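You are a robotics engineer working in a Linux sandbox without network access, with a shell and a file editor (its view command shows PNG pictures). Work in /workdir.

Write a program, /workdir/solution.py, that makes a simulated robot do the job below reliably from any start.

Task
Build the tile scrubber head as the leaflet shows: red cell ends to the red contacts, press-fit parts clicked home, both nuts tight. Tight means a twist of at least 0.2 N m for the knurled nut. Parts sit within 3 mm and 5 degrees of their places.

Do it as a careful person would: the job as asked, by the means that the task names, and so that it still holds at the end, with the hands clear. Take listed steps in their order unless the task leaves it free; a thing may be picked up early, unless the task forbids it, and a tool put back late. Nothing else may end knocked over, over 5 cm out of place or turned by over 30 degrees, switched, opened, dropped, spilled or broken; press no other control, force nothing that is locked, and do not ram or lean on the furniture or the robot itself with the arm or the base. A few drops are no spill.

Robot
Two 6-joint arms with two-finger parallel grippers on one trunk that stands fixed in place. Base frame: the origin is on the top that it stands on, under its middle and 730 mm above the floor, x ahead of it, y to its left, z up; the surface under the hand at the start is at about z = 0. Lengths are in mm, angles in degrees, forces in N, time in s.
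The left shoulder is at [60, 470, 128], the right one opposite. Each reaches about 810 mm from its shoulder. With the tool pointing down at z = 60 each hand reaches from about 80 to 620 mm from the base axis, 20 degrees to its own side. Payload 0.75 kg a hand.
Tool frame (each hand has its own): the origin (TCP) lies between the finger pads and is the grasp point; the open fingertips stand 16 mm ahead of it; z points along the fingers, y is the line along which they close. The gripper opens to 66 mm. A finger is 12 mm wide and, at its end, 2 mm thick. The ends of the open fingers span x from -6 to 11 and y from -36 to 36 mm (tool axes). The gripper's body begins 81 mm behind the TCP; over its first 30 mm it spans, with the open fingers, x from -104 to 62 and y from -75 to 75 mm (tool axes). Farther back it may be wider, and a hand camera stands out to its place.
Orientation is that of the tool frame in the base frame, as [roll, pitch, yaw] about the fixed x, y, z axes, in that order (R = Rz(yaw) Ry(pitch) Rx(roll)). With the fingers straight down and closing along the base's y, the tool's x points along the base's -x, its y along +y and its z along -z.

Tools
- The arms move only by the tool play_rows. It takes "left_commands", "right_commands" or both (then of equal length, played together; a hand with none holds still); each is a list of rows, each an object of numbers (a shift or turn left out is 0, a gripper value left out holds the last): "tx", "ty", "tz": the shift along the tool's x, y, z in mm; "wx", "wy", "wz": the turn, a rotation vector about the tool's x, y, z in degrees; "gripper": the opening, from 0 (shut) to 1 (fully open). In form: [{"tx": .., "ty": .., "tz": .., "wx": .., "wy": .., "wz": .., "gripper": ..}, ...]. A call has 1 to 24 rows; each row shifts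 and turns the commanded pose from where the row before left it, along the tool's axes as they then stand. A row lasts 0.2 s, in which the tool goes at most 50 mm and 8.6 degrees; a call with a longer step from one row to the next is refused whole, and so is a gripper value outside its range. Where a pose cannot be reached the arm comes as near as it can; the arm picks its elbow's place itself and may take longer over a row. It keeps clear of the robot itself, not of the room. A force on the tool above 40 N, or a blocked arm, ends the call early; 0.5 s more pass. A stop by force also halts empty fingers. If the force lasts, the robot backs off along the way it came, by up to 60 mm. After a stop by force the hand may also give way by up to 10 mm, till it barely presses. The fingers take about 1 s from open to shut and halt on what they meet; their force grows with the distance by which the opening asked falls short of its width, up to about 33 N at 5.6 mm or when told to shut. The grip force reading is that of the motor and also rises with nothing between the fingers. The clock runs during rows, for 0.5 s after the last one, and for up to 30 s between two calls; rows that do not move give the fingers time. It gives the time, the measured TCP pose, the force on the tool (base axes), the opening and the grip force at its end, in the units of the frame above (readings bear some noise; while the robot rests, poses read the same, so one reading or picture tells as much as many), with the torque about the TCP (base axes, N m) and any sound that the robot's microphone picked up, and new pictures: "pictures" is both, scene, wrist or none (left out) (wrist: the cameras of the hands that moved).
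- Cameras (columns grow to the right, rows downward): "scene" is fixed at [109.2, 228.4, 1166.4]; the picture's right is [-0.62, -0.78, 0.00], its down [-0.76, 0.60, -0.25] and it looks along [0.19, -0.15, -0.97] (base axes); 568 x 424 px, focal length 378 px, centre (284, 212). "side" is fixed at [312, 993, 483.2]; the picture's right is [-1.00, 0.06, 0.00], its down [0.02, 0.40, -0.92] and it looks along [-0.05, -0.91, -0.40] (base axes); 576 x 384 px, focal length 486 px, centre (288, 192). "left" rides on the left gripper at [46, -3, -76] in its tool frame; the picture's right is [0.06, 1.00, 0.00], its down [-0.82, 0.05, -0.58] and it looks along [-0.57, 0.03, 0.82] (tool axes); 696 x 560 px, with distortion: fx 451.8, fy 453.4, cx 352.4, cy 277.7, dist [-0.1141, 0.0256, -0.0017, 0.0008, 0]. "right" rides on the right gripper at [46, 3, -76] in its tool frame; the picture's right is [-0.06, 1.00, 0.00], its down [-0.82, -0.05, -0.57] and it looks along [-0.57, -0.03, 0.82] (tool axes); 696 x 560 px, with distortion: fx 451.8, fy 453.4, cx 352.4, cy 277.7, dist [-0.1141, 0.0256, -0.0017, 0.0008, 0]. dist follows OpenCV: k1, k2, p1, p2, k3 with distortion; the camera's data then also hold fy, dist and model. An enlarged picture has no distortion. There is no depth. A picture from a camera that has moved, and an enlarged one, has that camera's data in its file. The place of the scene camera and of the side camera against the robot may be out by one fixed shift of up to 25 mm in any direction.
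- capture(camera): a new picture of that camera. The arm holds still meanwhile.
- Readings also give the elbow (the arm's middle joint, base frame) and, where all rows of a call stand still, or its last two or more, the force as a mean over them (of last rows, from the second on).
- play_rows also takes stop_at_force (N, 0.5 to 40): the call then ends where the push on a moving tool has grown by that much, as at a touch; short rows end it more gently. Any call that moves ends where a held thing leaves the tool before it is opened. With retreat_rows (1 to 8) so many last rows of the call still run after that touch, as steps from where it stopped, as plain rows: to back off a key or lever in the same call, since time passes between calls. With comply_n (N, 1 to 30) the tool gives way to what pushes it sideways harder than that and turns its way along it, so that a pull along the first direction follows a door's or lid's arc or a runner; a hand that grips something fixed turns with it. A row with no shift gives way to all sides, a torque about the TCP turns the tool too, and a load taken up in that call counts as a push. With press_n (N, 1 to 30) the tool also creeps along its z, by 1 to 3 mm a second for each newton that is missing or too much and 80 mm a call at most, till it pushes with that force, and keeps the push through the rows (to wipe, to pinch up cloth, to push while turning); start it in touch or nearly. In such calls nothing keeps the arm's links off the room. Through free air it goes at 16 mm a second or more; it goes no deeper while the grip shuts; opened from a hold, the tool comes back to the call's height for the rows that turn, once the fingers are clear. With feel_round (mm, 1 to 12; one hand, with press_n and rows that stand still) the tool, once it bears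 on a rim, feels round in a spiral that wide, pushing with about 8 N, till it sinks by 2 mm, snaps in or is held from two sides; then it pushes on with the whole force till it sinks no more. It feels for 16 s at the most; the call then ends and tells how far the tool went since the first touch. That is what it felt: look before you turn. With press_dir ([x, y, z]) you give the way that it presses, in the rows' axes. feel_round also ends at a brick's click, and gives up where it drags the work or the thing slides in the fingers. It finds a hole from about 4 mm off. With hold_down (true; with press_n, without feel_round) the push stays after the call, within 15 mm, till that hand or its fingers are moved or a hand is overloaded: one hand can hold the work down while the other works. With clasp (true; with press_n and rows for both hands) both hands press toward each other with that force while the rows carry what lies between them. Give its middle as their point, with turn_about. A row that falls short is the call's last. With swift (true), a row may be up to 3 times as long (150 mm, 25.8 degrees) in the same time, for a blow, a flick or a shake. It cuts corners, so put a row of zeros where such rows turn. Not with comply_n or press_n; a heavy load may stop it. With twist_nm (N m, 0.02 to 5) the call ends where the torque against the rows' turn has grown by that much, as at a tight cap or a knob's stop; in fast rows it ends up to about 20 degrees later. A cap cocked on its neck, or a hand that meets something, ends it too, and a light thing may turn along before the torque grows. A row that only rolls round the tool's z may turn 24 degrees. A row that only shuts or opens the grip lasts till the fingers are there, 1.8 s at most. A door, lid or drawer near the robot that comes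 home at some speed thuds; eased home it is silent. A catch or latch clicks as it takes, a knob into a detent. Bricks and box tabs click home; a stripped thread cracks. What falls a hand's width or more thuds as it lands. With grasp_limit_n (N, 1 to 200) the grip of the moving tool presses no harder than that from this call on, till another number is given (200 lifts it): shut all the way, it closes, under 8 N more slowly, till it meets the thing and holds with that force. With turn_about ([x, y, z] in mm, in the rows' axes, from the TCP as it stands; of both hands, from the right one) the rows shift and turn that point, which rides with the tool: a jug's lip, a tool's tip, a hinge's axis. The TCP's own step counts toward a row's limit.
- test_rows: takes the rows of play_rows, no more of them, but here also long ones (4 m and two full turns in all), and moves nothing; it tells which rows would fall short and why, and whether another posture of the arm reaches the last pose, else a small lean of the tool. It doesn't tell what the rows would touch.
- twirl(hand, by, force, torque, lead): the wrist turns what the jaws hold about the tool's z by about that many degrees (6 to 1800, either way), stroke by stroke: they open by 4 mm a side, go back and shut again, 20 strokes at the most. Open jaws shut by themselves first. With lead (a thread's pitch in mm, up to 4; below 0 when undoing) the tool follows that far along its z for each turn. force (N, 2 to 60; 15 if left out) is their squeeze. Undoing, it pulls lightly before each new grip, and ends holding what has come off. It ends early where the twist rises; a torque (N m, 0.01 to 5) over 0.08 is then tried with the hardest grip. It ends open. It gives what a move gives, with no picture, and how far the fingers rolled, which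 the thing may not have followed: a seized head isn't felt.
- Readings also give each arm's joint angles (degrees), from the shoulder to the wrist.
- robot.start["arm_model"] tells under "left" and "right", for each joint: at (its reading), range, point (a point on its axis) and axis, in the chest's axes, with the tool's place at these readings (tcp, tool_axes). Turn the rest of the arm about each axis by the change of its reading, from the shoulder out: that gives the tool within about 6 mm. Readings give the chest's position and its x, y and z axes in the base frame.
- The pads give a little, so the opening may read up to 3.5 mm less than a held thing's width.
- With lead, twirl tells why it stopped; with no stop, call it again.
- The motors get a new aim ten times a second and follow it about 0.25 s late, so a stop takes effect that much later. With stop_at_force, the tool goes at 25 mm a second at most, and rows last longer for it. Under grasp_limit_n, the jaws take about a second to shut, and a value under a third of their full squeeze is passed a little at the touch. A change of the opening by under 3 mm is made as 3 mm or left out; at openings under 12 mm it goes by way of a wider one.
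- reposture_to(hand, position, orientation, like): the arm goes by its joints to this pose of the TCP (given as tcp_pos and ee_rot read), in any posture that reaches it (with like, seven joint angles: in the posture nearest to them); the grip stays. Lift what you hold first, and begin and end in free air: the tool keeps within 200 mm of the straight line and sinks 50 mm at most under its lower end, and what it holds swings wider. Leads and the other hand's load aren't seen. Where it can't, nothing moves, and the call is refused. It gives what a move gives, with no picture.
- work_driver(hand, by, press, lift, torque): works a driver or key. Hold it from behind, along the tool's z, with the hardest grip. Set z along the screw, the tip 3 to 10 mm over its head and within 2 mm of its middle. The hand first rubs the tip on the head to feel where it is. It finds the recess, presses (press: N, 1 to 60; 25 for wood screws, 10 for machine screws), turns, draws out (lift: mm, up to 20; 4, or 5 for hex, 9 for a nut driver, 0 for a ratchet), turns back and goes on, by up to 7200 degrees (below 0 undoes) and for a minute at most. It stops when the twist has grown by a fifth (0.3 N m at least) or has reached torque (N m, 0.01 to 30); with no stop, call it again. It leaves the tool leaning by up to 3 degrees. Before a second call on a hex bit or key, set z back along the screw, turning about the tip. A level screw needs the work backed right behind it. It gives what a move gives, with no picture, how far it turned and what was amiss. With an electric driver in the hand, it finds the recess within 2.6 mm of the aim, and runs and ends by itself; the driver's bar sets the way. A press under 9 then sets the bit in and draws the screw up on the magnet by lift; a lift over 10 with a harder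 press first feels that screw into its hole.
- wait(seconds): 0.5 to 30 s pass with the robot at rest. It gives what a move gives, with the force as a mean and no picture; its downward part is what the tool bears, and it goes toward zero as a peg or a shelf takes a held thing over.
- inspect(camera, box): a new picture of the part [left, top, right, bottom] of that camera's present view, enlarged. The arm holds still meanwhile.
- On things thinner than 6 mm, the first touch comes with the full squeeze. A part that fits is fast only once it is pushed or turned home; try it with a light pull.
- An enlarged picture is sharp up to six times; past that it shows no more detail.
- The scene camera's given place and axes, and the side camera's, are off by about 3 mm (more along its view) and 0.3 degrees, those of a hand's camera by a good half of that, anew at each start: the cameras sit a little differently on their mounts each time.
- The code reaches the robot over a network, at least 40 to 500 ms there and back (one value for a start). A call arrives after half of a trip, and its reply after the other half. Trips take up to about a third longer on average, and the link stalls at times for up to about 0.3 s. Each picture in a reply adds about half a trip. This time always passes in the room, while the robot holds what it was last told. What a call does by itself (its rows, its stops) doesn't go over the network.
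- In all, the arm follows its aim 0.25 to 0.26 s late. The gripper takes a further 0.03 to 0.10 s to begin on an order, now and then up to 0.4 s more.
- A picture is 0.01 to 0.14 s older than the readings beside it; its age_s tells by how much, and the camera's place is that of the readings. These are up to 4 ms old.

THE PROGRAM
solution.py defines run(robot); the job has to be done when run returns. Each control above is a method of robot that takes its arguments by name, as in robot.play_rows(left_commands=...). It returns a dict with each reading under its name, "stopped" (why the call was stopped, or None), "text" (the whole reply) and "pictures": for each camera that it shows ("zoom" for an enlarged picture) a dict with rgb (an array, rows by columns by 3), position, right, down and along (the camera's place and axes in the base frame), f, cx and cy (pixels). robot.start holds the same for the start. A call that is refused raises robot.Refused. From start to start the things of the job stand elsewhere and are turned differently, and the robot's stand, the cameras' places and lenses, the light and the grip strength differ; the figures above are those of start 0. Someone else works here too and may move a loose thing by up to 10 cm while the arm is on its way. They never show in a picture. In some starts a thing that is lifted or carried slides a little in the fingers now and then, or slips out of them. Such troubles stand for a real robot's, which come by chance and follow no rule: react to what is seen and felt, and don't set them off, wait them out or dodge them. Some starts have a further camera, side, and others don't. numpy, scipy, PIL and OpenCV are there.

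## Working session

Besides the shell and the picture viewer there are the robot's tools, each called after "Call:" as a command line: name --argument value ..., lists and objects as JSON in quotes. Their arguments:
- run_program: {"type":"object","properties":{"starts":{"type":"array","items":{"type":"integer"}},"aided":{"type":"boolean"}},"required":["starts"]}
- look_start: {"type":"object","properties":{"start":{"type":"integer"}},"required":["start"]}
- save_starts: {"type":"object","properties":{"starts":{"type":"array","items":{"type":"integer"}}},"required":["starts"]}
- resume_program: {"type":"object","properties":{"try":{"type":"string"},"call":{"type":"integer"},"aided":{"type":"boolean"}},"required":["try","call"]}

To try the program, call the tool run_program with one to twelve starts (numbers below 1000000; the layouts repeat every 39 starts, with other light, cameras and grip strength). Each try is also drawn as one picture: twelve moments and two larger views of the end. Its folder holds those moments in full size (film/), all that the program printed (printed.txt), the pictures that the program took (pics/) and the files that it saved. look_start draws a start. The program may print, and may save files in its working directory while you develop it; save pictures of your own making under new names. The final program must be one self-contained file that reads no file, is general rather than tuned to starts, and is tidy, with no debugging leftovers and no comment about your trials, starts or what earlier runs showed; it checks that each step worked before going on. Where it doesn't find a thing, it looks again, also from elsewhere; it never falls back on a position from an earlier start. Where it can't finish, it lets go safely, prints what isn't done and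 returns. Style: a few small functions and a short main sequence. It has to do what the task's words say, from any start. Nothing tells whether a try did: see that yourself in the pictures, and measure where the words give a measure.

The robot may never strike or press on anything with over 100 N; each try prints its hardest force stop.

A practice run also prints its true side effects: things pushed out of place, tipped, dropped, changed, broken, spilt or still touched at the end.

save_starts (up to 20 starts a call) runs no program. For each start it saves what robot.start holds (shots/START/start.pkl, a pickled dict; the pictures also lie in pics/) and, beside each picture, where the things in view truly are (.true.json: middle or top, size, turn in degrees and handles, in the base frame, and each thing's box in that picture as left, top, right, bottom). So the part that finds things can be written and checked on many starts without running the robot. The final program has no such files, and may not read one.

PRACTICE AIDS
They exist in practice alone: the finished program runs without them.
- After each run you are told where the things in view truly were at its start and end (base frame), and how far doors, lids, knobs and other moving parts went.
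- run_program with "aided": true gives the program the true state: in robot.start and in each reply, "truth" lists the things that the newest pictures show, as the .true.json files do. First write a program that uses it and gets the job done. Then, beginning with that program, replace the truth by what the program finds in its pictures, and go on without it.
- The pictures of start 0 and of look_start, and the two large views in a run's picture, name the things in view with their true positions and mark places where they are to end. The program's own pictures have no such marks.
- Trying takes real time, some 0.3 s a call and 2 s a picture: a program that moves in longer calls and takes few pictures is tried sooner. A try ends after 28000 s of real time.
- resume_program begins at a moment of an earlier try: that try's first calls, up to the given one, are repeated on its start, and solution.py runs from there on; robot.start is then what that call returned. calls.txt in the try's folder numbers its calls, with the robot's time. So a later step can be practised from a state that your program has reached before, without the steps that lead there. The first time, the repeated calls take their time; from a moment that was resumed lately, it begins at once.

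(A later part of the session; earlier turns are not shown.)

```bash
cd /workdir; cat src/i_work.py | head -700
```

```text
# ---------------------------------------------------------------- taking a part

def turned_spread(rotation, shift, angle):
    """Covariance for standard deviations that are given along turned axes."""
    axes = np.kron(np.eye(2), rotation[:3, :3])
    return axes @ variance(shift, angle) @ axes.T


def standing_off(arm, tool, ground):
    """A pose from which the hand's camera overlooks the place of a grip."""
    tools = np.array([shifted(tool, up * UP - back * tool[:3, 2]) for up, back in ((25, 45), (50, 15), (10, 45), (42, 0), (30, 0))])
    costs = posture_costs(arm, tools).clip(0, 50) + np.arange(len(tools)) + 60 * (headroom(ground.roomy, tools, BODY_POINTS) < 6)
    return tools[costs.argmin()]


def approach(bench, part, route):
    """Brings a hand over a loose part and measures it; gives the arm, the grip's pose and its width."""
    cost, arm, tool, width = route.pick(part.pose)
    for loyalty in (3, 100):
        planned = np.isfinite(cost)
        if planned:
            bench.use(arm)
            ground = bench.grounds()[arm]
            arm.travel(ground.roomy, arm.solve(standing_off(arm, tool, ground)), OPEN)
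        else:
            arm = bench.overlook(part.middle, 190)
        if not bench.sight(arm, part, thorough=True):
            bench.phantoms.append(part)
            bench.loose.remove(part)
            raise Setback("the part is not where it was seen")
        cost, arm, tool, width = route.pick(part.pose, (arm, tool), loyalty)
        if planned and arm is bench.busy and np.isfinite(cost):
            return arm, tool, width
    raise Setback("no hand can take the part where it lies")


def housing_moved(bench, arm):
    """Whether the hand's picture fails to show the housing in its nest."""
    tool, known = arm.tool(), (arm.errors, arm.spread)
    moved = not bench.register(arm, bench.hand_view(arm)) or norm(gap(tool, arm.tool())[:3]) > 5
    arm.errors, arm.spread = known
    return moved


def lift(bench, arm):
    """Lifts the part in the hand. It is left where it was if it does not come, or if it is a press fit and brings the housing along."""
    kind, low = arm.load.kind, arm.tool()
    wedged = any(norm(apply(low @ arm.hold - seat.pose, kind.middle)) < 11 for seat in bench.seats if seat.clicks and seat.kind is kind)
    try:
        arm.let_go(None, 24)
    finally:
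        rise = (arm.tool() - low)[2, 3]
        if arm.load and (rise < 7 or wedged and housing_moved(bench, arm)):
            arm.dip(max(rise, 0), 0)
            arm.let_go(arm.width + 7, 25)
            raise Setback("the part is stuck")


def squared(kind, hold):
    """A part's pose in the tool after the pads have turned it square to them."""
    across, pinch = hold[1, :3], frame((PAD, 0, TIP - 5))
    square = unit(across * (np.abs(across) == np.abs(across).max() if kind.boxy else (1, 1, 0)))
    return pinch @ frame(rotation=turn(np.degrees(np.cross(hold[:3, :3] @ square, (0, 1, 0))))) @ inv(pinch) @ hold


def pick(bench, part, route):
    """Takes a loose part; gives the arm that holds it."""
    arm, tool, width = approach(bench, part, route)
    before = part.pose
    rise = np.clip(apply(before, part.kind.corners)[:, 2].max() + 3 - apply(tool, (PAD, 0, TIP))[2], 9, 24)
    arm.travel(bench.grounds()[arm].roomy, arm.solve(shifted(tool, rise * UP)), min(width + 22, OPEN))
    if not bench.sight(arm, part, thorough=False):
        raise Setback("the part has moved")
    tool = matched(part.kind, part.pose, before) @ inv(before) @ tool
    arm.set_fingers(width + 10)
    arm.settle(shifted(tool, rise * UP), (3.5, 3, 20))
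    arm.follow(arm.line(tool, 8))
    arm.settle(tool, (2.2, 2.2, 1.7))
    arm.set_fingers(0)
    if not width - 4.5 < arm.width < width + 7:
        raise Setback("the fingers missed the part")
    hold, meant = (squared(part.kind, inv(pose) @ part.pose) for pose in (arm.tool(), tool))
    arm.load, arm.source, arm.hold = part, arm.tool(), shifted(hold, (0, meant[1, 3] - hold[1, 3], 0))
    bench.loose.remove(part)
    lift(bench, arm)
    check_way_round(arm, bench.hand_view(arm))
    return arm


def clearer(fit, other):
    """Whether a fit is clearly more like the picture than another."""
    return fit.evidence > 1.2 * max(other.evidence, 0) + 4


def check_hold(arm, view, doubt, screens=()):
    """Measures how the part sits in the fingers; doubt is about how far (mm) it may have slid. It swings most readily about the pinch."""
    kind, tool = arm.load.kind, arm.tool()
    view.screens = arm.fingers() + list(screens)
    pose, pinch = tool @ arm.hold, tool @ frame((PAD, 0, TIP - 6))
    swung = np.array([pinch @ frame(rotation=ry(angle)) @ inv(pinch) @ pose for angle in sorted(range(-48, 49, 6), key=abs)])
    swing = gap(pose, swung[1]) / 2
    spread = turned_spread(tool, (1, 0.4, 1), (1, 1.5, 1.5)) + np.outer(swing, swing)
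    starts = [shifted(pose, aside * view.pose[:3, 1]) for aside in (0, -1.1, 1.1, -2.2, 2.2) if abs(aside) < 1.6 * doubt]
    fit = max((polish(view, kind, start, np.linalg.inv(spread * doubt ** 2)) for start in starts),
              key=lambda fit: fit.evidence - 0.5 * norm(gap(pose, fit.pose)[:3]))
    if fit.score < 0.5 or kind.radius < 40:
        wider = search(view, kind, view.likeness(kind.colours), swung, 8.0, np.linalg.inv(turned_spread(tool, (3, 1, 3), (2, 6, 4))), 5)
        wider.evidence -= 6 * abs(apply(wider.pose - pose, kind.middle) @ tool[:3, 1])
        fit = wider if clearer(wider, fit) else fit
    if fit.score > 0.3:
        arm.hold = inv(tool) @ matched(kind, fit.pose, pose)
    return fit


def check_way_round(arm, view):
    """Measures the hold on a part just taken, and turns it end for end if that is clearly more like the picture."""
    kind, fit = arm.load.kind, check_hold(arm, view, 1.5)
    if len(kind.rests) > 1:
        other = polish(view, kind, kind.flipped(arm.tool() @ arm.hold, arm.width), firmness(1, 2))
        if clearer(other, fit):
            arm.hold = inv(arm.tool()) @ other.pose


def set_down(bench, arm, placing):
    """Lays the part in the hand down at this pose."""
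    part = arm.load
    arm.travel(bench.grounds()[arm].roomy, arm.solve(shifted(placing, 12 * UP) @ inv(arm.hold)))
    check_hold(arm, bench.hand_view(arm), 0.7)
    arm.follow(arm.line(shifted(placing, -2 * UP) @ inv(arm.hold), 3), push=3, free=False)
    part.pose = placing
    bench.loose.append(part)
    arm.let_go(arm.width + 14, 20)


def put_back(bench, arm):
    """Lays the part in the hand down where it was taken, however it has slid since."""
    placing, corners = arm.source @ arm.hold, arm.load.kind.corners
    overhang = apply(arm.load.pose, corners)[:, 2].min() - apply(placing, corners)[:, 2].min()
    set_down(bench, arm, shifted(placing, max(overhang, 0) * UP))


def free_spots(bench, part):
    """Places for the part on the table before the board, with room round them and not too near the trunk."""
    size, others = part.kind.radius, [other for other in bench.loose if other is not part]
    spots = np.array(box([min(-212, -170 - size)], range(-240, 241, 15), [TABLE]))
    crowd = sum((norm(spots - other.middle) < other.kind.radius + max(size, 90) for other in others), np.zeros(len(spots)))
    wanted = np.outer((-1, 1), max(60, 1.45 * size) + np.array([0, 100])).reshape(-1, 1) - bench.origin[1]
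    return spots[np.unique(np.argmin(500 * crowd + np.abs(spots[:, 1] - wanted), axis=1))]


# ---------------------------------------------------------------- seating a part

def measure(bench, arm, placing):
    """How far the part in the hand is from a placing in the assembly, from fresh pictures. The plate blinds the hand's camera."""
    view, kind = bench.hand_view(arm), arm.load.kind
    if kind is not PLATE:
        bench.register(arm, view)
    check_hold(arm, view, 0.7, [(bench.assembly(), np.eye(4), -0.3)])
    if kind is PLATE:
        bench.watch(arm)
    pose = arm.tool() @ arm.hold
    if norm(gap(pose, matched(kind, placing, pose))[3:]) > 11:
        raise Setback("the part has swung in the fingers")
    return apply(pose - placing, kind.middle)


def line_up(bench, arm, seat, mouth):
    """Holds the part so that a dip of the arm brings it into the mouth of its seat; gives its height over the mouth."""
    kind, foot = seat.kind, frame(seat.kind.middle * (seat.kind is CELL))
    arm.travel(bench.grounds()[arm].roomy, arm.raised(arm.solve(mouth @ inv(arm.hold)), 12))
    for attempt in range(8):
        height = measure(bench, arm, mouth)[2]
        landing = arm.tool(arm.raised(arm.joints, -height)) @ arm.hold
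        miss = gap(landing @ foot, matched(kind, mouth, landing) @ foot)
        askew = math.radians(0.45 * kind.radius * abs(miss[5]) + min(0.4 * kind.radius, 14) * norm(miss[3:5]))
        if norm(miss[:2]) + askew < seat.play + 0.15 * attempt and -1.5 < height < 14:
            return height
        hover = arm.tool(arm.raised(arm.solve(mouth @ inv(arm.hold)), 5))
        arm.stroke(hover, (arm.hold @ foot)[:3, 3], min(1.3, 40 / kind.radius), look=True)
    raise Setback("the part does not come to rest over its seat")


def wiggle(arm, placing, radius, push):
    """Leads the part round a small circle about a nearby placing while the arm pushes down."""
    goal = placing @ inv(arm.hold)
    circuit = [shifted(goal, radius * np.array([math.cos(angle), math.sin(angle), 0])) for angle in np.arange(9) * math.pi / 3]
    arm.follow(arm.solve(np.array([*circuit, goal])), push=push, free=False, look=True)


def entered(arm, seat, miss):
    """Whether a part that is this far from the mouth of its seat has found its way in. A press fit stops soon after."""
    if seat.clicks and seat.kind is not MOTOR:
        return arm.clicked or miss[2] < -1.5 or norm(miss[:2]) < seat.play
    return miss[2] < -3 and (norm(miss[:2]) < 1.3 or miss[2] < max(2 - seat.depth, -7.5))


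def enter(bench, arm, seat, placing):
    """Brings the part in the hand into the mouth of its seat; gives how far it is from the seat."""
    mouth, way = shifted(placing, seat.depth * UP), min(seat.depth, 8)
    for radius in (1.2, 1.8, 2.4):
        arm.dip(line_up(bench, arm, seat, mouth) + way, 2)
        first = miss = measure(bench, arm, mouth)
        if not entered(arm, seat, miss):
            wiggle(arm, shifted(mouth, -way * UP), radius, 2)
            miss = measure(bench, arm, mouth)
        if entered(arm, seat, miss) or miss[2] < min(first[2] - 1.2, -3.5):
            return miss + seat.depth * UP
        arm.let_go(None, 12)
    raise Setback("the part does not go into its seat")


def slide_home(bench, arm, seat, placing, miss):
    """Slides the part down its seat as far as a light push takes it. Of a cell, the higher end counts."""
    lying, enough = seat.kind is CELL, seat.slack - 1
    height_of = lambda miss: miss[2] + lying * seat.kind.radius * abs((arm.tool() @ arm.hold)[2, 2])
    height = height_of(miss)
    for _ in range(math.ceil(height / 10) + 1):
        if height > enough and not arm.clicked:
            goal = shifted(placing, max(height - 12, -1) * UP)
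            arm.follow(arm.line(goal @ inv(arm.hold), 4), push=4, free=False, look=True)
            last, height = height, height_of(measure(bench, arm, placing))
            if height > max(last - 2, enough) and not arm.clicked:
                wiggle(arm, goal, 1.2, 6)
                height = height_of(measure(bench, arm, placing))
    if height > seat.slack:
        raise Setback("the part does not go down its seat")


def seen_at(bench, arm, seat, heights):
    """The part that the hand's picture shows at about one of these heights over its seat; None if it shows what the part would hide."""
    view, kind, rest, place = bench.hand_view(arm), seat.kind, bench.assembly(seat.part), np.eye(4)
    poses, shown = [shifted(seat.pose, height * UP) for height in heights], []
    view.screens += [(kind.rough, pose, 2.0) for pose in (poses[0], poses[-1])]
    bench.register(arm, view, seat.part)
    view.screens = [*arm.fingers(), (rest, place, -0.3)]
    across, stiffness = unit(np.cross(UP, seat.pose[:3, 3] - view.pose[:3, 3])), firmness((0.6, 0.6, 1.5), (2, 2, 1))
    reaches = np.maximum(view.scale_at(seat.pose[:3, 3]) * np.array([1.5, 1]), 2.5)
    starts = [shifted(pose, aside * across) for pose in poses for aside in (-1.4, 0, 1.4)]
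    fits = sorted((refine(view, kind.rough, start, start, stiffness, reaches) for start in starts), key=lambda fit: -fit.evidence)
    fit = max((polish(view, kind, fit.pose, stiffness) for fit in fits[:3]), key=lambda fit: fit.evidence)
    for screens in ([], [(kind.rough, fit.pose, 0)]):
        view.screens = arm.fingers() + screens
        shown.append(max(refine(view, rest, place, place, firmness(0.3, 0.1), (2,)).evidence, 0))
    return Part(kind, matched(kind, fit.pose, seat.pose)) if fit.score > 0.35 and fit.evidence > shown[0] - shown[1] else None


def confirm(bench, arm, seat):
    """Looks whether a part sits in the seat, as deep as a light push takes it; one that is stuck on the way counts as loose."""
    part = seen_at(bench, arm, seat, np.arange(-THREAD * (seat.kind is NUT), seat.depth + 2, 2))
    if part:
        miss = gap(seat.pose, part.pose)
        bench.loose = [other for other in bench.loose if norm(other.middle - part.middle) > 12]
        if miss[2] < seat.slack and norm(miss[3:]) < 4.5:
            seat.part = part if seat.clicks or seat.kind is NUT else Part(seat.kind, seat.pose)
        else:
            bench.loose.append(part)


def insert(bench, arm, seat, placing):
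    """Brings the part in the hand to its seat, presses it if the fingers have room to, lets go and checks that it stays there."""
    part, seat.tried = arm.load, True
    bench.sounds.clear()
    try:
        slide_home(bench, arm, seat, placing, enter(bench, arm, seat, placing))
        if seat.clicks and seat.kind is not MOTOR:
            arm.press(9, 15, 21, 27, 33, 39)
            if not arm.clicked and norm(measure(bench, arm, placing)[:2]) > 2.2:
                raise Setback("the part has skidded off its seat")
    except Setback:
        if not arm.clicked:
            raise
    if arm.clicked:
        part.pose, seat.part = seat.pose, part
    else:
        part.pose = arm.tool() @ arm.hold
        bench.loose.append(part)
    arm.let_go(arm.width + 7, 25)
    if not seat.part:
        confirm(bench, arm, seat)
    if not seat.part:
        raise Setback("the part did not stay in its seat")


def bring(bench, seat):
    """Takes a part of the seat's kind, sets it down and takes it anew till it is held the right way, and seats it."""
    arm = bench.busy if bench.busy and bench.busy.load else None
    if not arm:
        bench.find(seat.kind)
    part = arm.load if arm else min((part for part in bench.loose if part.kind is seat.kind), key=lambda part: norm(part.middle - seat.pose[:3, 3]))
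    route, seat.tried = Route(seat, bench.grounds(part), free_spots(bench, part)), seat.tried or part.in_housing
    for _ in range(6):
        arm = arm if arm and arm.load else pick(bench, part, route)
        placing, final = route.place(arm)
        if final:
            return insert(bench, arm, seat, placing)
        set_down(bench, arm, placing)
    raise Setback("the part could not be turned the right way up")


def upright(arm, tip, bend):
    """The most upright pose with the fingertips at this point in which the elbow is bent by at least so many degrees."""
    leaning = lambda tilt: frame(tip, heading_to(arm, tip) @ ry(180 - tilt)) @ frame(-TIP * UP)
    return leaning(np.interp(bend, arm.solve(np.array([*map(leaning, range(40))]))[:, 2], range(40)))


def tamp(bench, seat):
    """Pushes a press fit home with the fingertips; on the motor they straddle the shaft. After two failures it is to be fitted anew."""
    shaft = 11 * (seat.kind is MOTOR)
    top = np.r_[seat.part.middle[:2], apply(seat.part.pose, seat.kind.corners)[:, 2].max() - shaft]
    arm = max(bench.arms, key=lambda arm: tilt_of(upright(arm, top, 50)) + 8 * (arm is bench.busy))
    over = shifted(upright(arm, top, 50) @ frame((-6, 0, 0)), 7 * UP)
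    bench.use(arm)
    arm.travel(bench.grounds()[arm].roomy, arm.raised(arm.solve(over), 12), shaft)
    bench.register(arm, bench.hand_view(arm))
    arm.settle(over, (1.8, 1.8, 4))
    arm.dip(apply(arm.tool() - over, TIP * UP)[2] + 9, 2, look=False)
    arm.press(9, 15, 21, 27, 33, 39, 45, 22, 33, 40, 47)
    arm.press(20, 20, 20, steady=True)
    arm.press(24, 70)
    arm.let_go(None, 24)
    if not arm.clicked:
        bench.loose.append(seat.part)
        seat.part, seat.tried, seat.tamps = None, seat.tamps % 2 == 0, seat.tamps + 1
        raise Setback("the part does not click home")
    seat.part.pose = seat.pose


# ---------------------------------------------------------------- screwing a nut down

TURN, PITCH, ASTRIDE = 180, 1.0, 43  # degrees of one stroke; millimetres for each full turn; opening between strokes


def nut_height(seat):
    """How high the nut was over the plate when last seen."""
    return (seat.part.pose - seat.pose)[2, 3] + THREAD


def home_in(bench, arm, nut):
    """Learns where the arm truly is from a nut on its stud, for the bare plate round it tells little."""
    view = bench.hand_view(arm)
    fit = search(view, NUT, view.likeness(NUT.colours), nut.pose[None], 15, firmness((6, 6, 1), 1), 3)
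    if fit.score > 0.5:
        arm.spread = arm.spread + np.diag(JOLT ** 2)
        arm.learn(fit, matched(NUT, nut.pose, fit.pose), variance((0.3, 0.3, 1), 10))


def sight_nut(bench, arm, seat):
    """Measures the nut anew; False if it is not to be seen. It can go missing only till it has caught the thread."""
    heights = np.arange(-1, nut_height(seat) + 2.5, 1.5) - THREAD
    part = seen_at(bench, arm, seat, heights)
    if not part:
        if nut_height(seat) > THREAD - 2.5:
            seat.part = None
            raise Setback("the nut is not on its stud")
        home_in(bench, arm, seat.part)
        part = seen_at(bench, arm, seat, heights)
    if part:
        seat.part.pose = frame(part.pose[:3, 3])
    return part is not None


def astride(arm, seat):
    """The pose from which the fingers round the nut begin a stroke."""
    over = upright(arm, apply(seat.part.pose, 9.1 * UP), 45)
    return over @ frame((5.6 + 0.4 * nut_height(seat)) * UP, rz(-TURN / 2)) @ frame((-3, 0, 0))


def wring(arm):
    """Turns the nut in short steps with the full grip, till it resists; gives the angle and the greatest twist (N m)."""
    arm.roll(0, 0, grasp_limit_n=FULL_GRIP)
    twists, turned = [0.0], 0
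    while arm.width > 22 and turned < TURN - 10 and max(twists) < 0.38 and np.sum(np.greater(twists, 0.2)) < 5:
        step = 20 if twists[-1] < 0.15 else 7
        arm.roll(step)
        twists, turned = [*twists, arm.twist], turned + step
    return turned, max(twists)


def tighten(bench, arm, seat):
    """Runs the nut down in quick, light strokes, and then wrings it till it resists a fresh grip at once."""
    to_go = min(nut_height(seat), THREAD)
    for _ in range(30):
        start = astride(arm, seat)
        arm.settle(start, (2.8, 2.8, 8))
        for limit in (1.5, 4):
            height = apply(arm.tool() - start, TIP * UP)[2]
            if height > limit:
                arm.dip(height, 0, look=False)
        if to_go > 1:
            arm.roll(TURN, 0, grasp_limit_n=12)
        turned, twist = (TURN, 0) if to_go > 1 else wring(arm)
        if arm.width < 22:
            raise Setback("the fingers slipped off the nut")
        if twist > 0.3 and turned < 65:
            return
        arm.roll(-turned, ASTRIDE, look=True)
        sight_nut(bench, arm, seat)
        to_go = min(to_go - PITCH * turned / 360, nut_height(seat))
    raise Setback("the nut does not get tight")


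def screw_down(bench, seat):
    """Screws the nut tight and looks whether it is down on the plate."""
    arm = max(bench.arms, key=lambda arm: tilt_of(astride(arm, seat)) + 2 * (arm is bench.busy))
    bench.use(arm)
    arm.travel(bench.grounds()[arm].roomy, arm.raised(arm.solve(astride(arm, seat)), 15), ASTRIDE)
    sight_nut(bench, arm, seat)
    tighten(bench, arm, seat)
    arm.let_go(ASTRIDE, 25)
    if not sight_nut(bench, arm, seat) or nut_height(seat) > 1.5:
        raise Setback("the nut is not seen to sit on the plate")
    seat.part.pose = shifted(seat.pose, -THREAD * UP)
```

```bash
cd /workdir; cat src/f_arm.py | head -500
```

```text
# ---------------------------------------------------------------- the arms

OPEN, TIP, PAD = 66.0, 15.6, 3.3  # widest opening; the fingertips' place along the tool's z, and their middle along its x
FULL_GRIP = 200
PARK = np.array([99.0, -17, 106, 0, 91, -90])
LOWEST, HIGHEST = np.array([[-60, -45, 25, -100, 25, -155], [140, 66, 150, 100, 122, 155]])
LAGS = np.array([[-0.2, -2.5, -0.75, -0.2, -0.27, -0.22], [0.2, -0.25, 0.05, 0.2, 0.27, 0.22]])  # aim less joint, falling and rising
TRUST = np.array([0.25, 0.5, 0.15, 0.25, 0.25, 0.25])  # share of a joint's miss that is put down to its lag
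STROKE = np.array([0.25, 0.7, 1.0, 0.5, 0.5, 0.5])  # degrees of travel after which it trails evenly
FOLDING = np.array([0, -0.5, 1, 0, -0.5, 0])  # the joint motion that draws the tool in toward the shoulder
SPRING = np.array([6.0, 5.4, 5.0, 1.5, 1.0, 0.5])  # N m for each degree
LASTING = np.array([1, 1, 1, 3, 3, 3, 15, 15, 4.0])  # spread of the errors in the joints' zeros and the stand's place
PASSING = np.array([0.1, 0.15, 0.15, 0.25, 0.25, 0.25])  # spread of the joint errors that change with the posture
JOLT = np.r_[0.4, np.zeros(5), 3, 3, np.zeros(7)]  # how much of either is added when the work may have been pushed aside
FINGER_SECTIONS = np.array([(TIP, -1.7, 8.5, 1.2), (-42, -13, 21, 21), (-45, -20, 27, 23), (-52, -24, 29, 24), (-76, -20, 20, 24)])


class Setback(Exception):
    """A step went wrong in a way that a fresh try may mend."""


def finger_shape(side):
    shape, sections = Shape(), [box((x0, x1), (0, side * thick), [z]) for z, x0, x1, thick in FINGER_SECTIONS]
    return shape.solid(sections[0] + sections[1]).solid(sum(sections[1:], []))


def fingertips(width):
    """The outline of both fingertips as the hand's camera sees it."""
    shape = Shape(1.0).solid(box((0, 1), (0, 1), (-101, -100)))
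    for side in (-1, 1):
        near, far = (8.54, side * width / 2, TIP), (-1.66, side * width / 2, TIP)
        shape.line(near, far, weight=2).line(far, (-7.7, far[1], -20)).line(near, (16.33, near[1] + side * 13.2, -20))
    return shape


def lattice(spacing, *spans):
    """Points on the surface of a box."""
    points = np.array(box(*(np.linspace(low, high, math.ceil((high - low) / spacing) + 1) for low, high in spans)))
    return points[(np.isclose(points, points.min(axis=0)) | np.isclose(points, points.max(axis=0))).any(axis=1)]


def finger_points():
    """Points round both shut fingers."""
    rims = []
    for z in (TIP, 12, 8, 4, 0, -5, -10, -16, -22, -28, -35, -45, -52, -64):
        x0, x1, thick = (np.interp(-z, -FINGER_SECTIONS[:, 0], column) for column in FINGER_SECTIONS.T[1:])
        rim = lattice(5 if z > -25 else 9, (x0, x1), (0.01, thick))
        rims += [np.c_[rim * (1, side), np.full(len(rim), z)] for side in (-1, 1)]
    return np.vstack(rims).astype(np.float32)


FINGERS, FINGER_POINTS = [finger_shape(-1), finger_shape(1)], finger_points()
BODY_POINTS = np.vstack([lattice(14, (-33, 33), (-76, 76), (-102, -74)), lattice(14, (38, 62), (-22, 22), (-96, -73)),
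                         lattice(21, (-120, -60), (-37, 37), (-138, -93)),
                         *(circle(38, z, (0, 0), 10) for z in range(-240, -110, 25))]).astype(np.float32)


def headroom(terrain, tools, points, opening=0.0):
    """The least height over the terrain of points that ride with the tool; the opening spreads them along its y."""
    tools = tools.astype(np.float32)
    spread = np.sign(points[:, 1]) * np.asarray(opening, np.float32)[..., None] / 2
    return terrain.clearance(points @ tools[..., :3, :3].swapaxes(-1, -2) + tools[..., None, :3, 3]
                             + spread[..., None] * tools[..., None, :3, 1])


def burden(joints):
    """How the arm's reach scales each joint's lag."""
    reach = math.sin(math.radians(joints[1] + 11)) + math.sin(math.radians(joints[1] + joints[2]))
    return np.array([1, 0.25 + 0.42 * reach, 1, 1, 1, 1])


def aloft(joints, swing, lift):
    """These joint angles, with the arm swung away from the trunk and lifted by up to so many degrees."""
    return joints - np.r_[np.clip(joints[0] - 60, 0, swing), np.clip(joints[1] - PARK[1], 0, lift), np.zeros(4)]


def row_between(start, end):
    local = inv(start) @ end
    return dict(zip(("tx", "ty", "tz", "wx", "wy", "wz"), np.r_[local[:3, 3], turn_of(local)].round(5).tolist()))


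def eased(count):
    return (1 - np.cos(np.linspace(0, math.pi, count + 1)[1:, None])) / 2


class Arm:
    """One arm: where its tool truly is, as pictures have shown, and how to aim its soft joints."""

    def __init__(self, robot, hand, sounds):
        self.robot, self.hand, self.side, self.sounds = robot, hand, SIDE[hand], sounds
        self.origin = np.zeros(3)
        self.errors, self.spread = np.zeros(15), np.diag(np.r_[LASTING, PASSING] ** 2)
        self.joints = inverse(hand, self.read_pose(robot.start))
        self.aim, self.lags = self.joints, LAGS.copy()
        self.load = self.hold = self.source = None
        self.astray = True
        self.take(robot.start)
        self.mount = self.true_mount(robot.start["pictures"][hand])

    def read_pose(self, reply):
        return frame(reply[f"{self.hand}_tcp_pos"], Rotation.from_euler("xyz", reply[f"{self.hand}_ee_rot"], degrees=True).as_matrix())

    def take(self, reply):
        joints = inverse(self.hand, self.read_pose(reply))
        kept = np.r_[np.ones(9), np.full(6, 0.9 * math.exp(-norm(joints - self.joints) / 20))]
        self.errors = self.errors * kept
        self.spread = self.spread * np.outer(kept, kept) + np.diag((1 - kept ** 2) * np.r_[LASTING, PASSING] ** 2)
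        self.reply, self.joints, self.width = reply, joints, reply[f"{self.hand}_gripper_width"]
        self.sounds.extend(re.findall("snap|pop", str(reply.get("heard"))))

    @property
    def clicked(self):
        """Whether something has clicked home, and not come out again, since the sounds were last cleared."""
        return self.sounds[-1:] == ["snap"]

    @property
    def twist(self):
        """The torque (N m) with which the tool is turning a thing about its z."""
        return -self.tool()[:3, 2] @ self.reply[f"{self.hand}_moment"]

    def true_mount(self, picture):
        """The camera's pose in the tool's frame, set right by the fingertips in its picture."""
        view, tips = View(picture, inv(self.read_pose(self.reply)) @ camera_pose(picture)), fingertips(self.width)
        starts = [frame(view.pose[:3, :3] @ [*shift / view.scale_at(UP * TIP), depth])
                  for _, shift in best_shifts(view, tips, np.eye(4), 30, 2, 4) for depth in (-3, 0, 3)]
        fit = max((refine(view, tips, start, np.eye(4), firmness(1.7, 0.15), (8, 6, 4, 3, 2)) for start in starts), key=lambda f: f.score)
        return inv(fit.pose) @ view.pose if fit.score > 0.5 else view.pose

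    # -- where the tool is

    def tool(self, joints=None):
        """The tool's true pose in the world at these joint readings, or at the present ones."""
        joints = (self.joints if joints is None else joints) + self.errors[:6] + self.errors[9:]
        return shifted(forward(self.hand, joints)[0], self.errors[6:9] - self.origin)

    def solve(self, poses):
        """The joint readings at which the tool truly has these poses."""
        return inverse(self.hand, frame(self.origin - self.errors[6:9]) @ poses) - self.errors[:6] - self.errors[9:]

    def levers(self, point):
        """How each of the errors moves a point that rides with the tool."""
        joints = jacobian(self.hand, self.joints + self.errors[:6], point + self.origin - self.errors[6:9])
        return np.hstack([joints, np.eye(6, 3), joints])

    def doubt(self, pose):
        """Covariance of where a thing that truly has this pose appears to the hand's camera."""
        levers = self.levers(pose[:3, 3])
        return levers @ self.spread @ levers.T

    def learn(self, fit, pose, spread):
        """Takes in a fit of a thing whose pose is known to within spread; gives the thing's likeliest pose."""
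        levers, total = self.levers(pose[:3, 3]), self.doubt(pose) + spread
        pose = nudged(pose, spread @ np.linalg.solve(total, gap(pose, fit.pose)))
        gain, seen = self.spread @ levers.T @ np.linalg.inv(self.doubt(pose)), inv(self.tool()) @ fit.pose
        for _ in range(3):
            self.errors = self.errors + gain @ gap(self.tool() @ seen, pose)
        shrink = np.linalg.solve(fit.information @ total + np.eye(6), fit.information)
        self.spread = self.spread - self.spread @ levers.T @ shrink @ levers @ self.spread
        return pose

    def fingers(self):
        """The fingers, as screens for a view."""
        return [(shape, self.tool() @ frame((0, side * self.width / 2, 0)), 1.2) for shape, side in zip(FINGERS, (-1, 1))]

    # -- moving

    def play(self, aims, opening=None, at=0, look=False, **options):
        """Sends the aim through these joint angles, setting the opening at one of them; with look, it ends in a picture."""
        rows, pose = [], forward(self.hand, self.aim)[0]
        for number, aim in enumerate([*aims, *aims[-1:] * look]):
            start, step = pose, gap(pose, forward(self.hand, aim)[0])
            count = int(max(norm(step[:3]) / 49, norm(step[3:]) / 8.4)) + 1
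            for index in range(count):
                last, pose = pose, nudged(start, step * (index + 1) / count)
                rows.append(row_between(last, pose))
            if opening is not None and number == at:
                rows[-count]["gripper"] = float(np.clip(opening / OPEN, 0, 1))
        for first in range(0, len(rows), 24):
            self.send(rows[first:first + 24], look and first + 24 >= len(rows), **options)
        self.aim = aims[-1]

    def send(self, rows, look, **options):
        """Plays rows. After a stop the aim is known only roughly, and the arm counts as astray."""
        self.take(self.robot.play_rows(**{f"{self.hand}_commands": rows}, pictures="wrist" if look else "none", **options))
        stop = self.reply["stopped"] or ""
        if stop:
            self.aim, self.astray = self.joints, True
        if self.load and (self.width < 2.5 or "left the tool" in stop):
            self.load, stop = None, "the part slipped out of the fingers"
        if stop:
            raise Setback(stop)

    def reposture(self, joints):
        """Goes to these joint angles through free air, and so sets the aim afresh."""
        pose = forward(self.hand, joints)[0]
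        self.take(self.robot.reposture_to(hand=self.hand, position=pose[:3, 3].tolist(), like=np.insert(joints, 2, 0).tolist(),
                                          orientation=Rotation.from_matrix(pose[:3, :3]).as_euler("xyz", degrees=True).tolist()))
        self.aim, self.astray = joints, False

    def lag(self, joints, way):
        """How far the aim has to lead joints that turn these ways (1, -1, or 0 at rest) against friction and weight."""
        return (self.lags[0] * (1 - way) + self.lags[1] * (1 + way)) / 2 * burden(joints)

    def lead(self, path, lead, push=0.0):
        """The aims that draw the joints along a path, from the lead that they have, with a downward push (N); and the last ways."""
        aims, last, way = [], self.joints, np.zeros(6)
        bearing = -math.degrees(1e-3) * self.levers(apply(self.tool(), (0, 0, TIP)))[2, :6] / SPRING
        for joints in path:
            way = np.where(np.abs(joints - last) > 0.01, np.sign(joints - last), way)
            wanted = self.lag(joints, way) + push * bearing
            if np.abs(wanted - lead).max() > 0.9:
                aims.append(last + lead + 0.8 * (wanted - lead))
            aims.append(joints + wanted)
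            last, lead = joints, wanted
        return aims, way

    def follow(self, path, opening=None, push=0.0, free=True, look=False):
        """Leads the joints along a path. In free air, where they end tells of their lags, and how the aim has drifted in reach."""
        aims, way = self.lead(path, self.aim - self.joints, push)
        self.play(aims, opening, look=look)
        if free and not self.astray and (self.tool() - self.tool(path[-1]))[2, 3] < 10:
            miss = path[-1] - self.joints
            drift = np.interp(self.joints[2], (40, 75), (0.35, 0.05)) * FOLDING * (miss.clip(-1.5, 1.5) @ FOLDING) / (FOLDING @ FOLDING)
            trailing = np.array([way < 0, way > 0]) * TRUST * np.clip(miss - drift, -1, 1) / burden(self.joints)
            self.aim, self.lags = self.aim - drift, LAGS + np.clip(0.96 * (self.lags - LAGS) + trailing, -0.7, 0.7)

    def line(self, goal, stride):
        """The joint path of a straight move of the tool, with at most stride millimetres a row."""
        start = self.tool()
        step = gap(start, goal)
        shares = eased(max(2, math.ceil(1.5 * max(norm(step[:3]) / stride, norm(step[3:]) / 7))))
        return self.solve(np.array([nudged(start, step * share) for share in shares]))

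    def stroke(self, goal, point=(0, 0, TIP), lean=1.3, look=False):
        """Brings a point of the tool down on its place in a nearby pose. The elbow moves in jerks: it stays if the tool may lean so far."""
        end, weights = self.solve(goal), np.array([20, 20, 20, 1, 1, 1])[:, None]
        levers = jacobian(self.hand, end + self.errors[:6], apply(goal, point) + self.origin - self.errors[6:9])
        others = np.linalg.lstsq(np.delete(weights * levers, 2, axis=1), -(weights * levers)[:, 2], rcond=None)[0]
        sparing = np.insert(others, 2, 1) * (self.joints - end)[2]
        if norm(levers[3:] @ sparing) < lean:
            end = end + sparing
        change = end - self.joints
        stroke = np.sign(change) * STROKE * (np.abs(change) > 0.12 * STROKE)
        stroke[1] = STROKE[1]
        end = np.where(stroke == 0, self.joints, end)
        way_there = np.linspace(self.joints, end - stroke, math.ceil(np.abs(change).max() / 2) + 1)[1:]
        self.follow([*way_there, end - 0.6 * stroke, end - 0.2 * stroke, end], look=look)

    def settle(self, goal, within, look=False):
        """Makes up to three strokes, till the fingertips are that near (along x, y, z) to where a nearby pose has them."""
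        for _ in range(3):
            if norm(apply(goal - self.tool(), (0, 0, TIP)) / within) > 1:
                self.stroke(goal, look=look)

    def raised(self, joints, height):
        """These joint angles, with the tool that much higher by a turn of the shoulder alone."""
        return joints + np.eye(6)[1] * height / jacobian(self.hand, joints, forward(self.hand, joints)[0][:3, 3])[2, 1]

    def rising(self, joints, height):
        """The joint path of a lift: straight up, or by the shoulder alone where the arm would stretch too far."""
        heights = height * eased(max(2, math.ceil(height / 6)))
        path = self.solve(np.array([shifted(self.tool(joints), rise * UP) for rise in heights]))
        return path if path[-1, 2] > 32 else self.raised(joints, heights)

    def dip(self, depth, push, look=True):
        """Lowers the tool by the shoulder alone, with a push (N) on top."""
        self.follow(np.linspace(self.joints, self.raised(self.joints, -depth), math.ceil(abs(depth) / 2) + 2)[1:], push=push, free=False, look=look)

    def press(self, *pushes, steady=False):
        """Pushes down with one force (N) after the other till something clicks, or a load skids; steady, each grows slowly. A stop only ends that push."""
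        load, start = self.load, self.tool()
        for push in pushes:
            if self.clicked or load and norm(apply(self.tool() - start, TIP * UP)[:2]) > 4:
                return
            try:
                self.dip(1, push, look=False)
                if steady and not self.clicked:
                    self.send([{"tz": 0.0}] * 15, False, press_n=30, press_dir=(-self.tool()[2, :3]).tolist())
                    self.aim, self.astray = self.joints, True
            except Setback:
                if self.load is not load:
                    raise

    def let_go(self, opening, rise):
        """Takes all push off the joints, opens the fingers that far, lifts the hand and looks."""
        rest = self.lag(self.joints, 0)
        lift, _ = self.lead(self.rising(self.joints, rise), rest)
        self.load = None if opening is not None else self.load
        self.play([(self.aim + self.joints + rest) / 2, self.joints + rest, self.joints + rest, *lift], opening, at=2, look=True, grasp_limit_n=FULL_GRIP)

    def set_fingers(self, opening):
        self.play([self.aim], opening)

    def roll(self, angle, opening=None, look=False, **options):
        """Rolls the tool about its z; if the fingers are to be set first, the push is taken off the shoulder for that."""
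        count, rows = math.ceil(abs(angle) / 24), []
        if opening is not None:
            rest = np.where(np.arange(6) == 1, self.joints + self.lag(self.joints, 0), self.aim)
            rows, self.aim = [row_between(forward(self.hand, self.aim)[0], forward(self.hand, rest)[0]), {"gripper": opening / OPEN}], rest
        self.aim = self.aim + np.eye(6)[5] * self.side * angle
        self.send(rows + [{"wz": angle / count} for _ in range(count)] + [{"wz": 0.0}] * look, look, **options)

    def picture(self):
        """The hand's picture from the last move, or else a new one."""
        if self.hand not in (self.reply.get("pictures") or {}):
            self.send([{"tz": 0.0}], True)
        return self.reply["pictures"][self.hand]

    def margin(self, terrain, tools, opening):
        """The least height over the terrain of the hand and its load, at each of these tool poses."""
        heights = [headroom(terrain, tools, FINGER_POINTS, opening), headroom(terrain, tools, BODY_POINTS)]
        if self.load:
            heights.append(headroom(terrain, tools, apply(self.hold, self.load.kind.skin).astype(np.float32)))
        return np.min(heights, axis=0)

    def way_up(self, terrain, joints, opening):
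        """Joint path from a pose straight up till the hand and its load are in the clear."""
        rise = min(6 - float(self.margin(terrain, self.tool(joints), opening)), 120)
        return [joints, *self.rising(joints, rise)] if rise > 0 else [joints]

    def travel(self, terrain, goal, opening=None, look=True):
        """Goes up, over and down to these joint angles, well clear of the terrain."""
        width = max(self.width, opening or 0)
        up, down = self.way_up(terrain, self.joints, self.width), self.way_up(terrain, goal, width)[::-1]
        options = []
        for swing, lift in itertools.product((0, 8, 18, 32), (0, 3, 6, 10, 15, 21, 28, 36)):
            corners = [up[-1], aloft(up[-1], swing, lift), aloft(down[0], swing, lift), down[0]]
            path = self.paced(corners, 0.3)
            tools = np.array([self.tool(joints) for joints in path])
            room = np.minimum(self.margin(terrain, tools, width), self.margin(BLANKET, tools, width)).clip(-80)
            wanted = [room[end] + 0.3 * norm(tools[:, :3, 3] - tools[end, :3, 3]) + 0.3 * norm(path - path[end]) for end in (0, -1)]
            options.append(((np.minimum(np.minimum(*wanted), 22) - room).max(), corners))
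            if options[-1][0] < 1.5:
                break
        shortfall, over = min(options, key=lambda option: option[0])
        if shortfall > 20:
            raise Setback("there is no clear way for the arm")
        rise, fall = (list(self.paced(leg, 0.3)) if len(leg) > 1 else [] for leg in (up, down))
        if rise and opening is not None:
            self.follow(rise, free=False)
        self.follow([*rise * (opening is None), *self.paced(over, 0.97), *fall, goal], opening, look=look)

    def paced(self, corners, pace):
        """The rows of a joint path, at that share of the top speed, with an eased start and end."""
        dense = np.vstack([corners[0], *(np.linspace(a, b, int(norm(b - a) / 6) + 2)[1:] for a, b in zip(corners, corners[1:]))])
        tools = [forward(self.hand, joints)[0] for joints in dense]
        steps = np.array([gap(a, b) for a, b in zip(tools, tools[1:])])
        rows = np.r_[0, np.cumsum(np.maximum(norm(steps[:, :3]) / 45, norm(steps[:, 3:]) / 8.2) / pace + 1e-6)]
        speeds = np.minimum(np.arange(1, math.ceil(rows[-1]) + 3) / 2.5, 1)
        times = np.cumsum(np.minimum(speeds, speeds[::-1]))
        return np.column_stack([np.interp(times * rows[-1] / times[-1], rows, column) for column in dense.T])


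BLANKET = Terrain([])
BLANKET.heights[:] = 40.0
```

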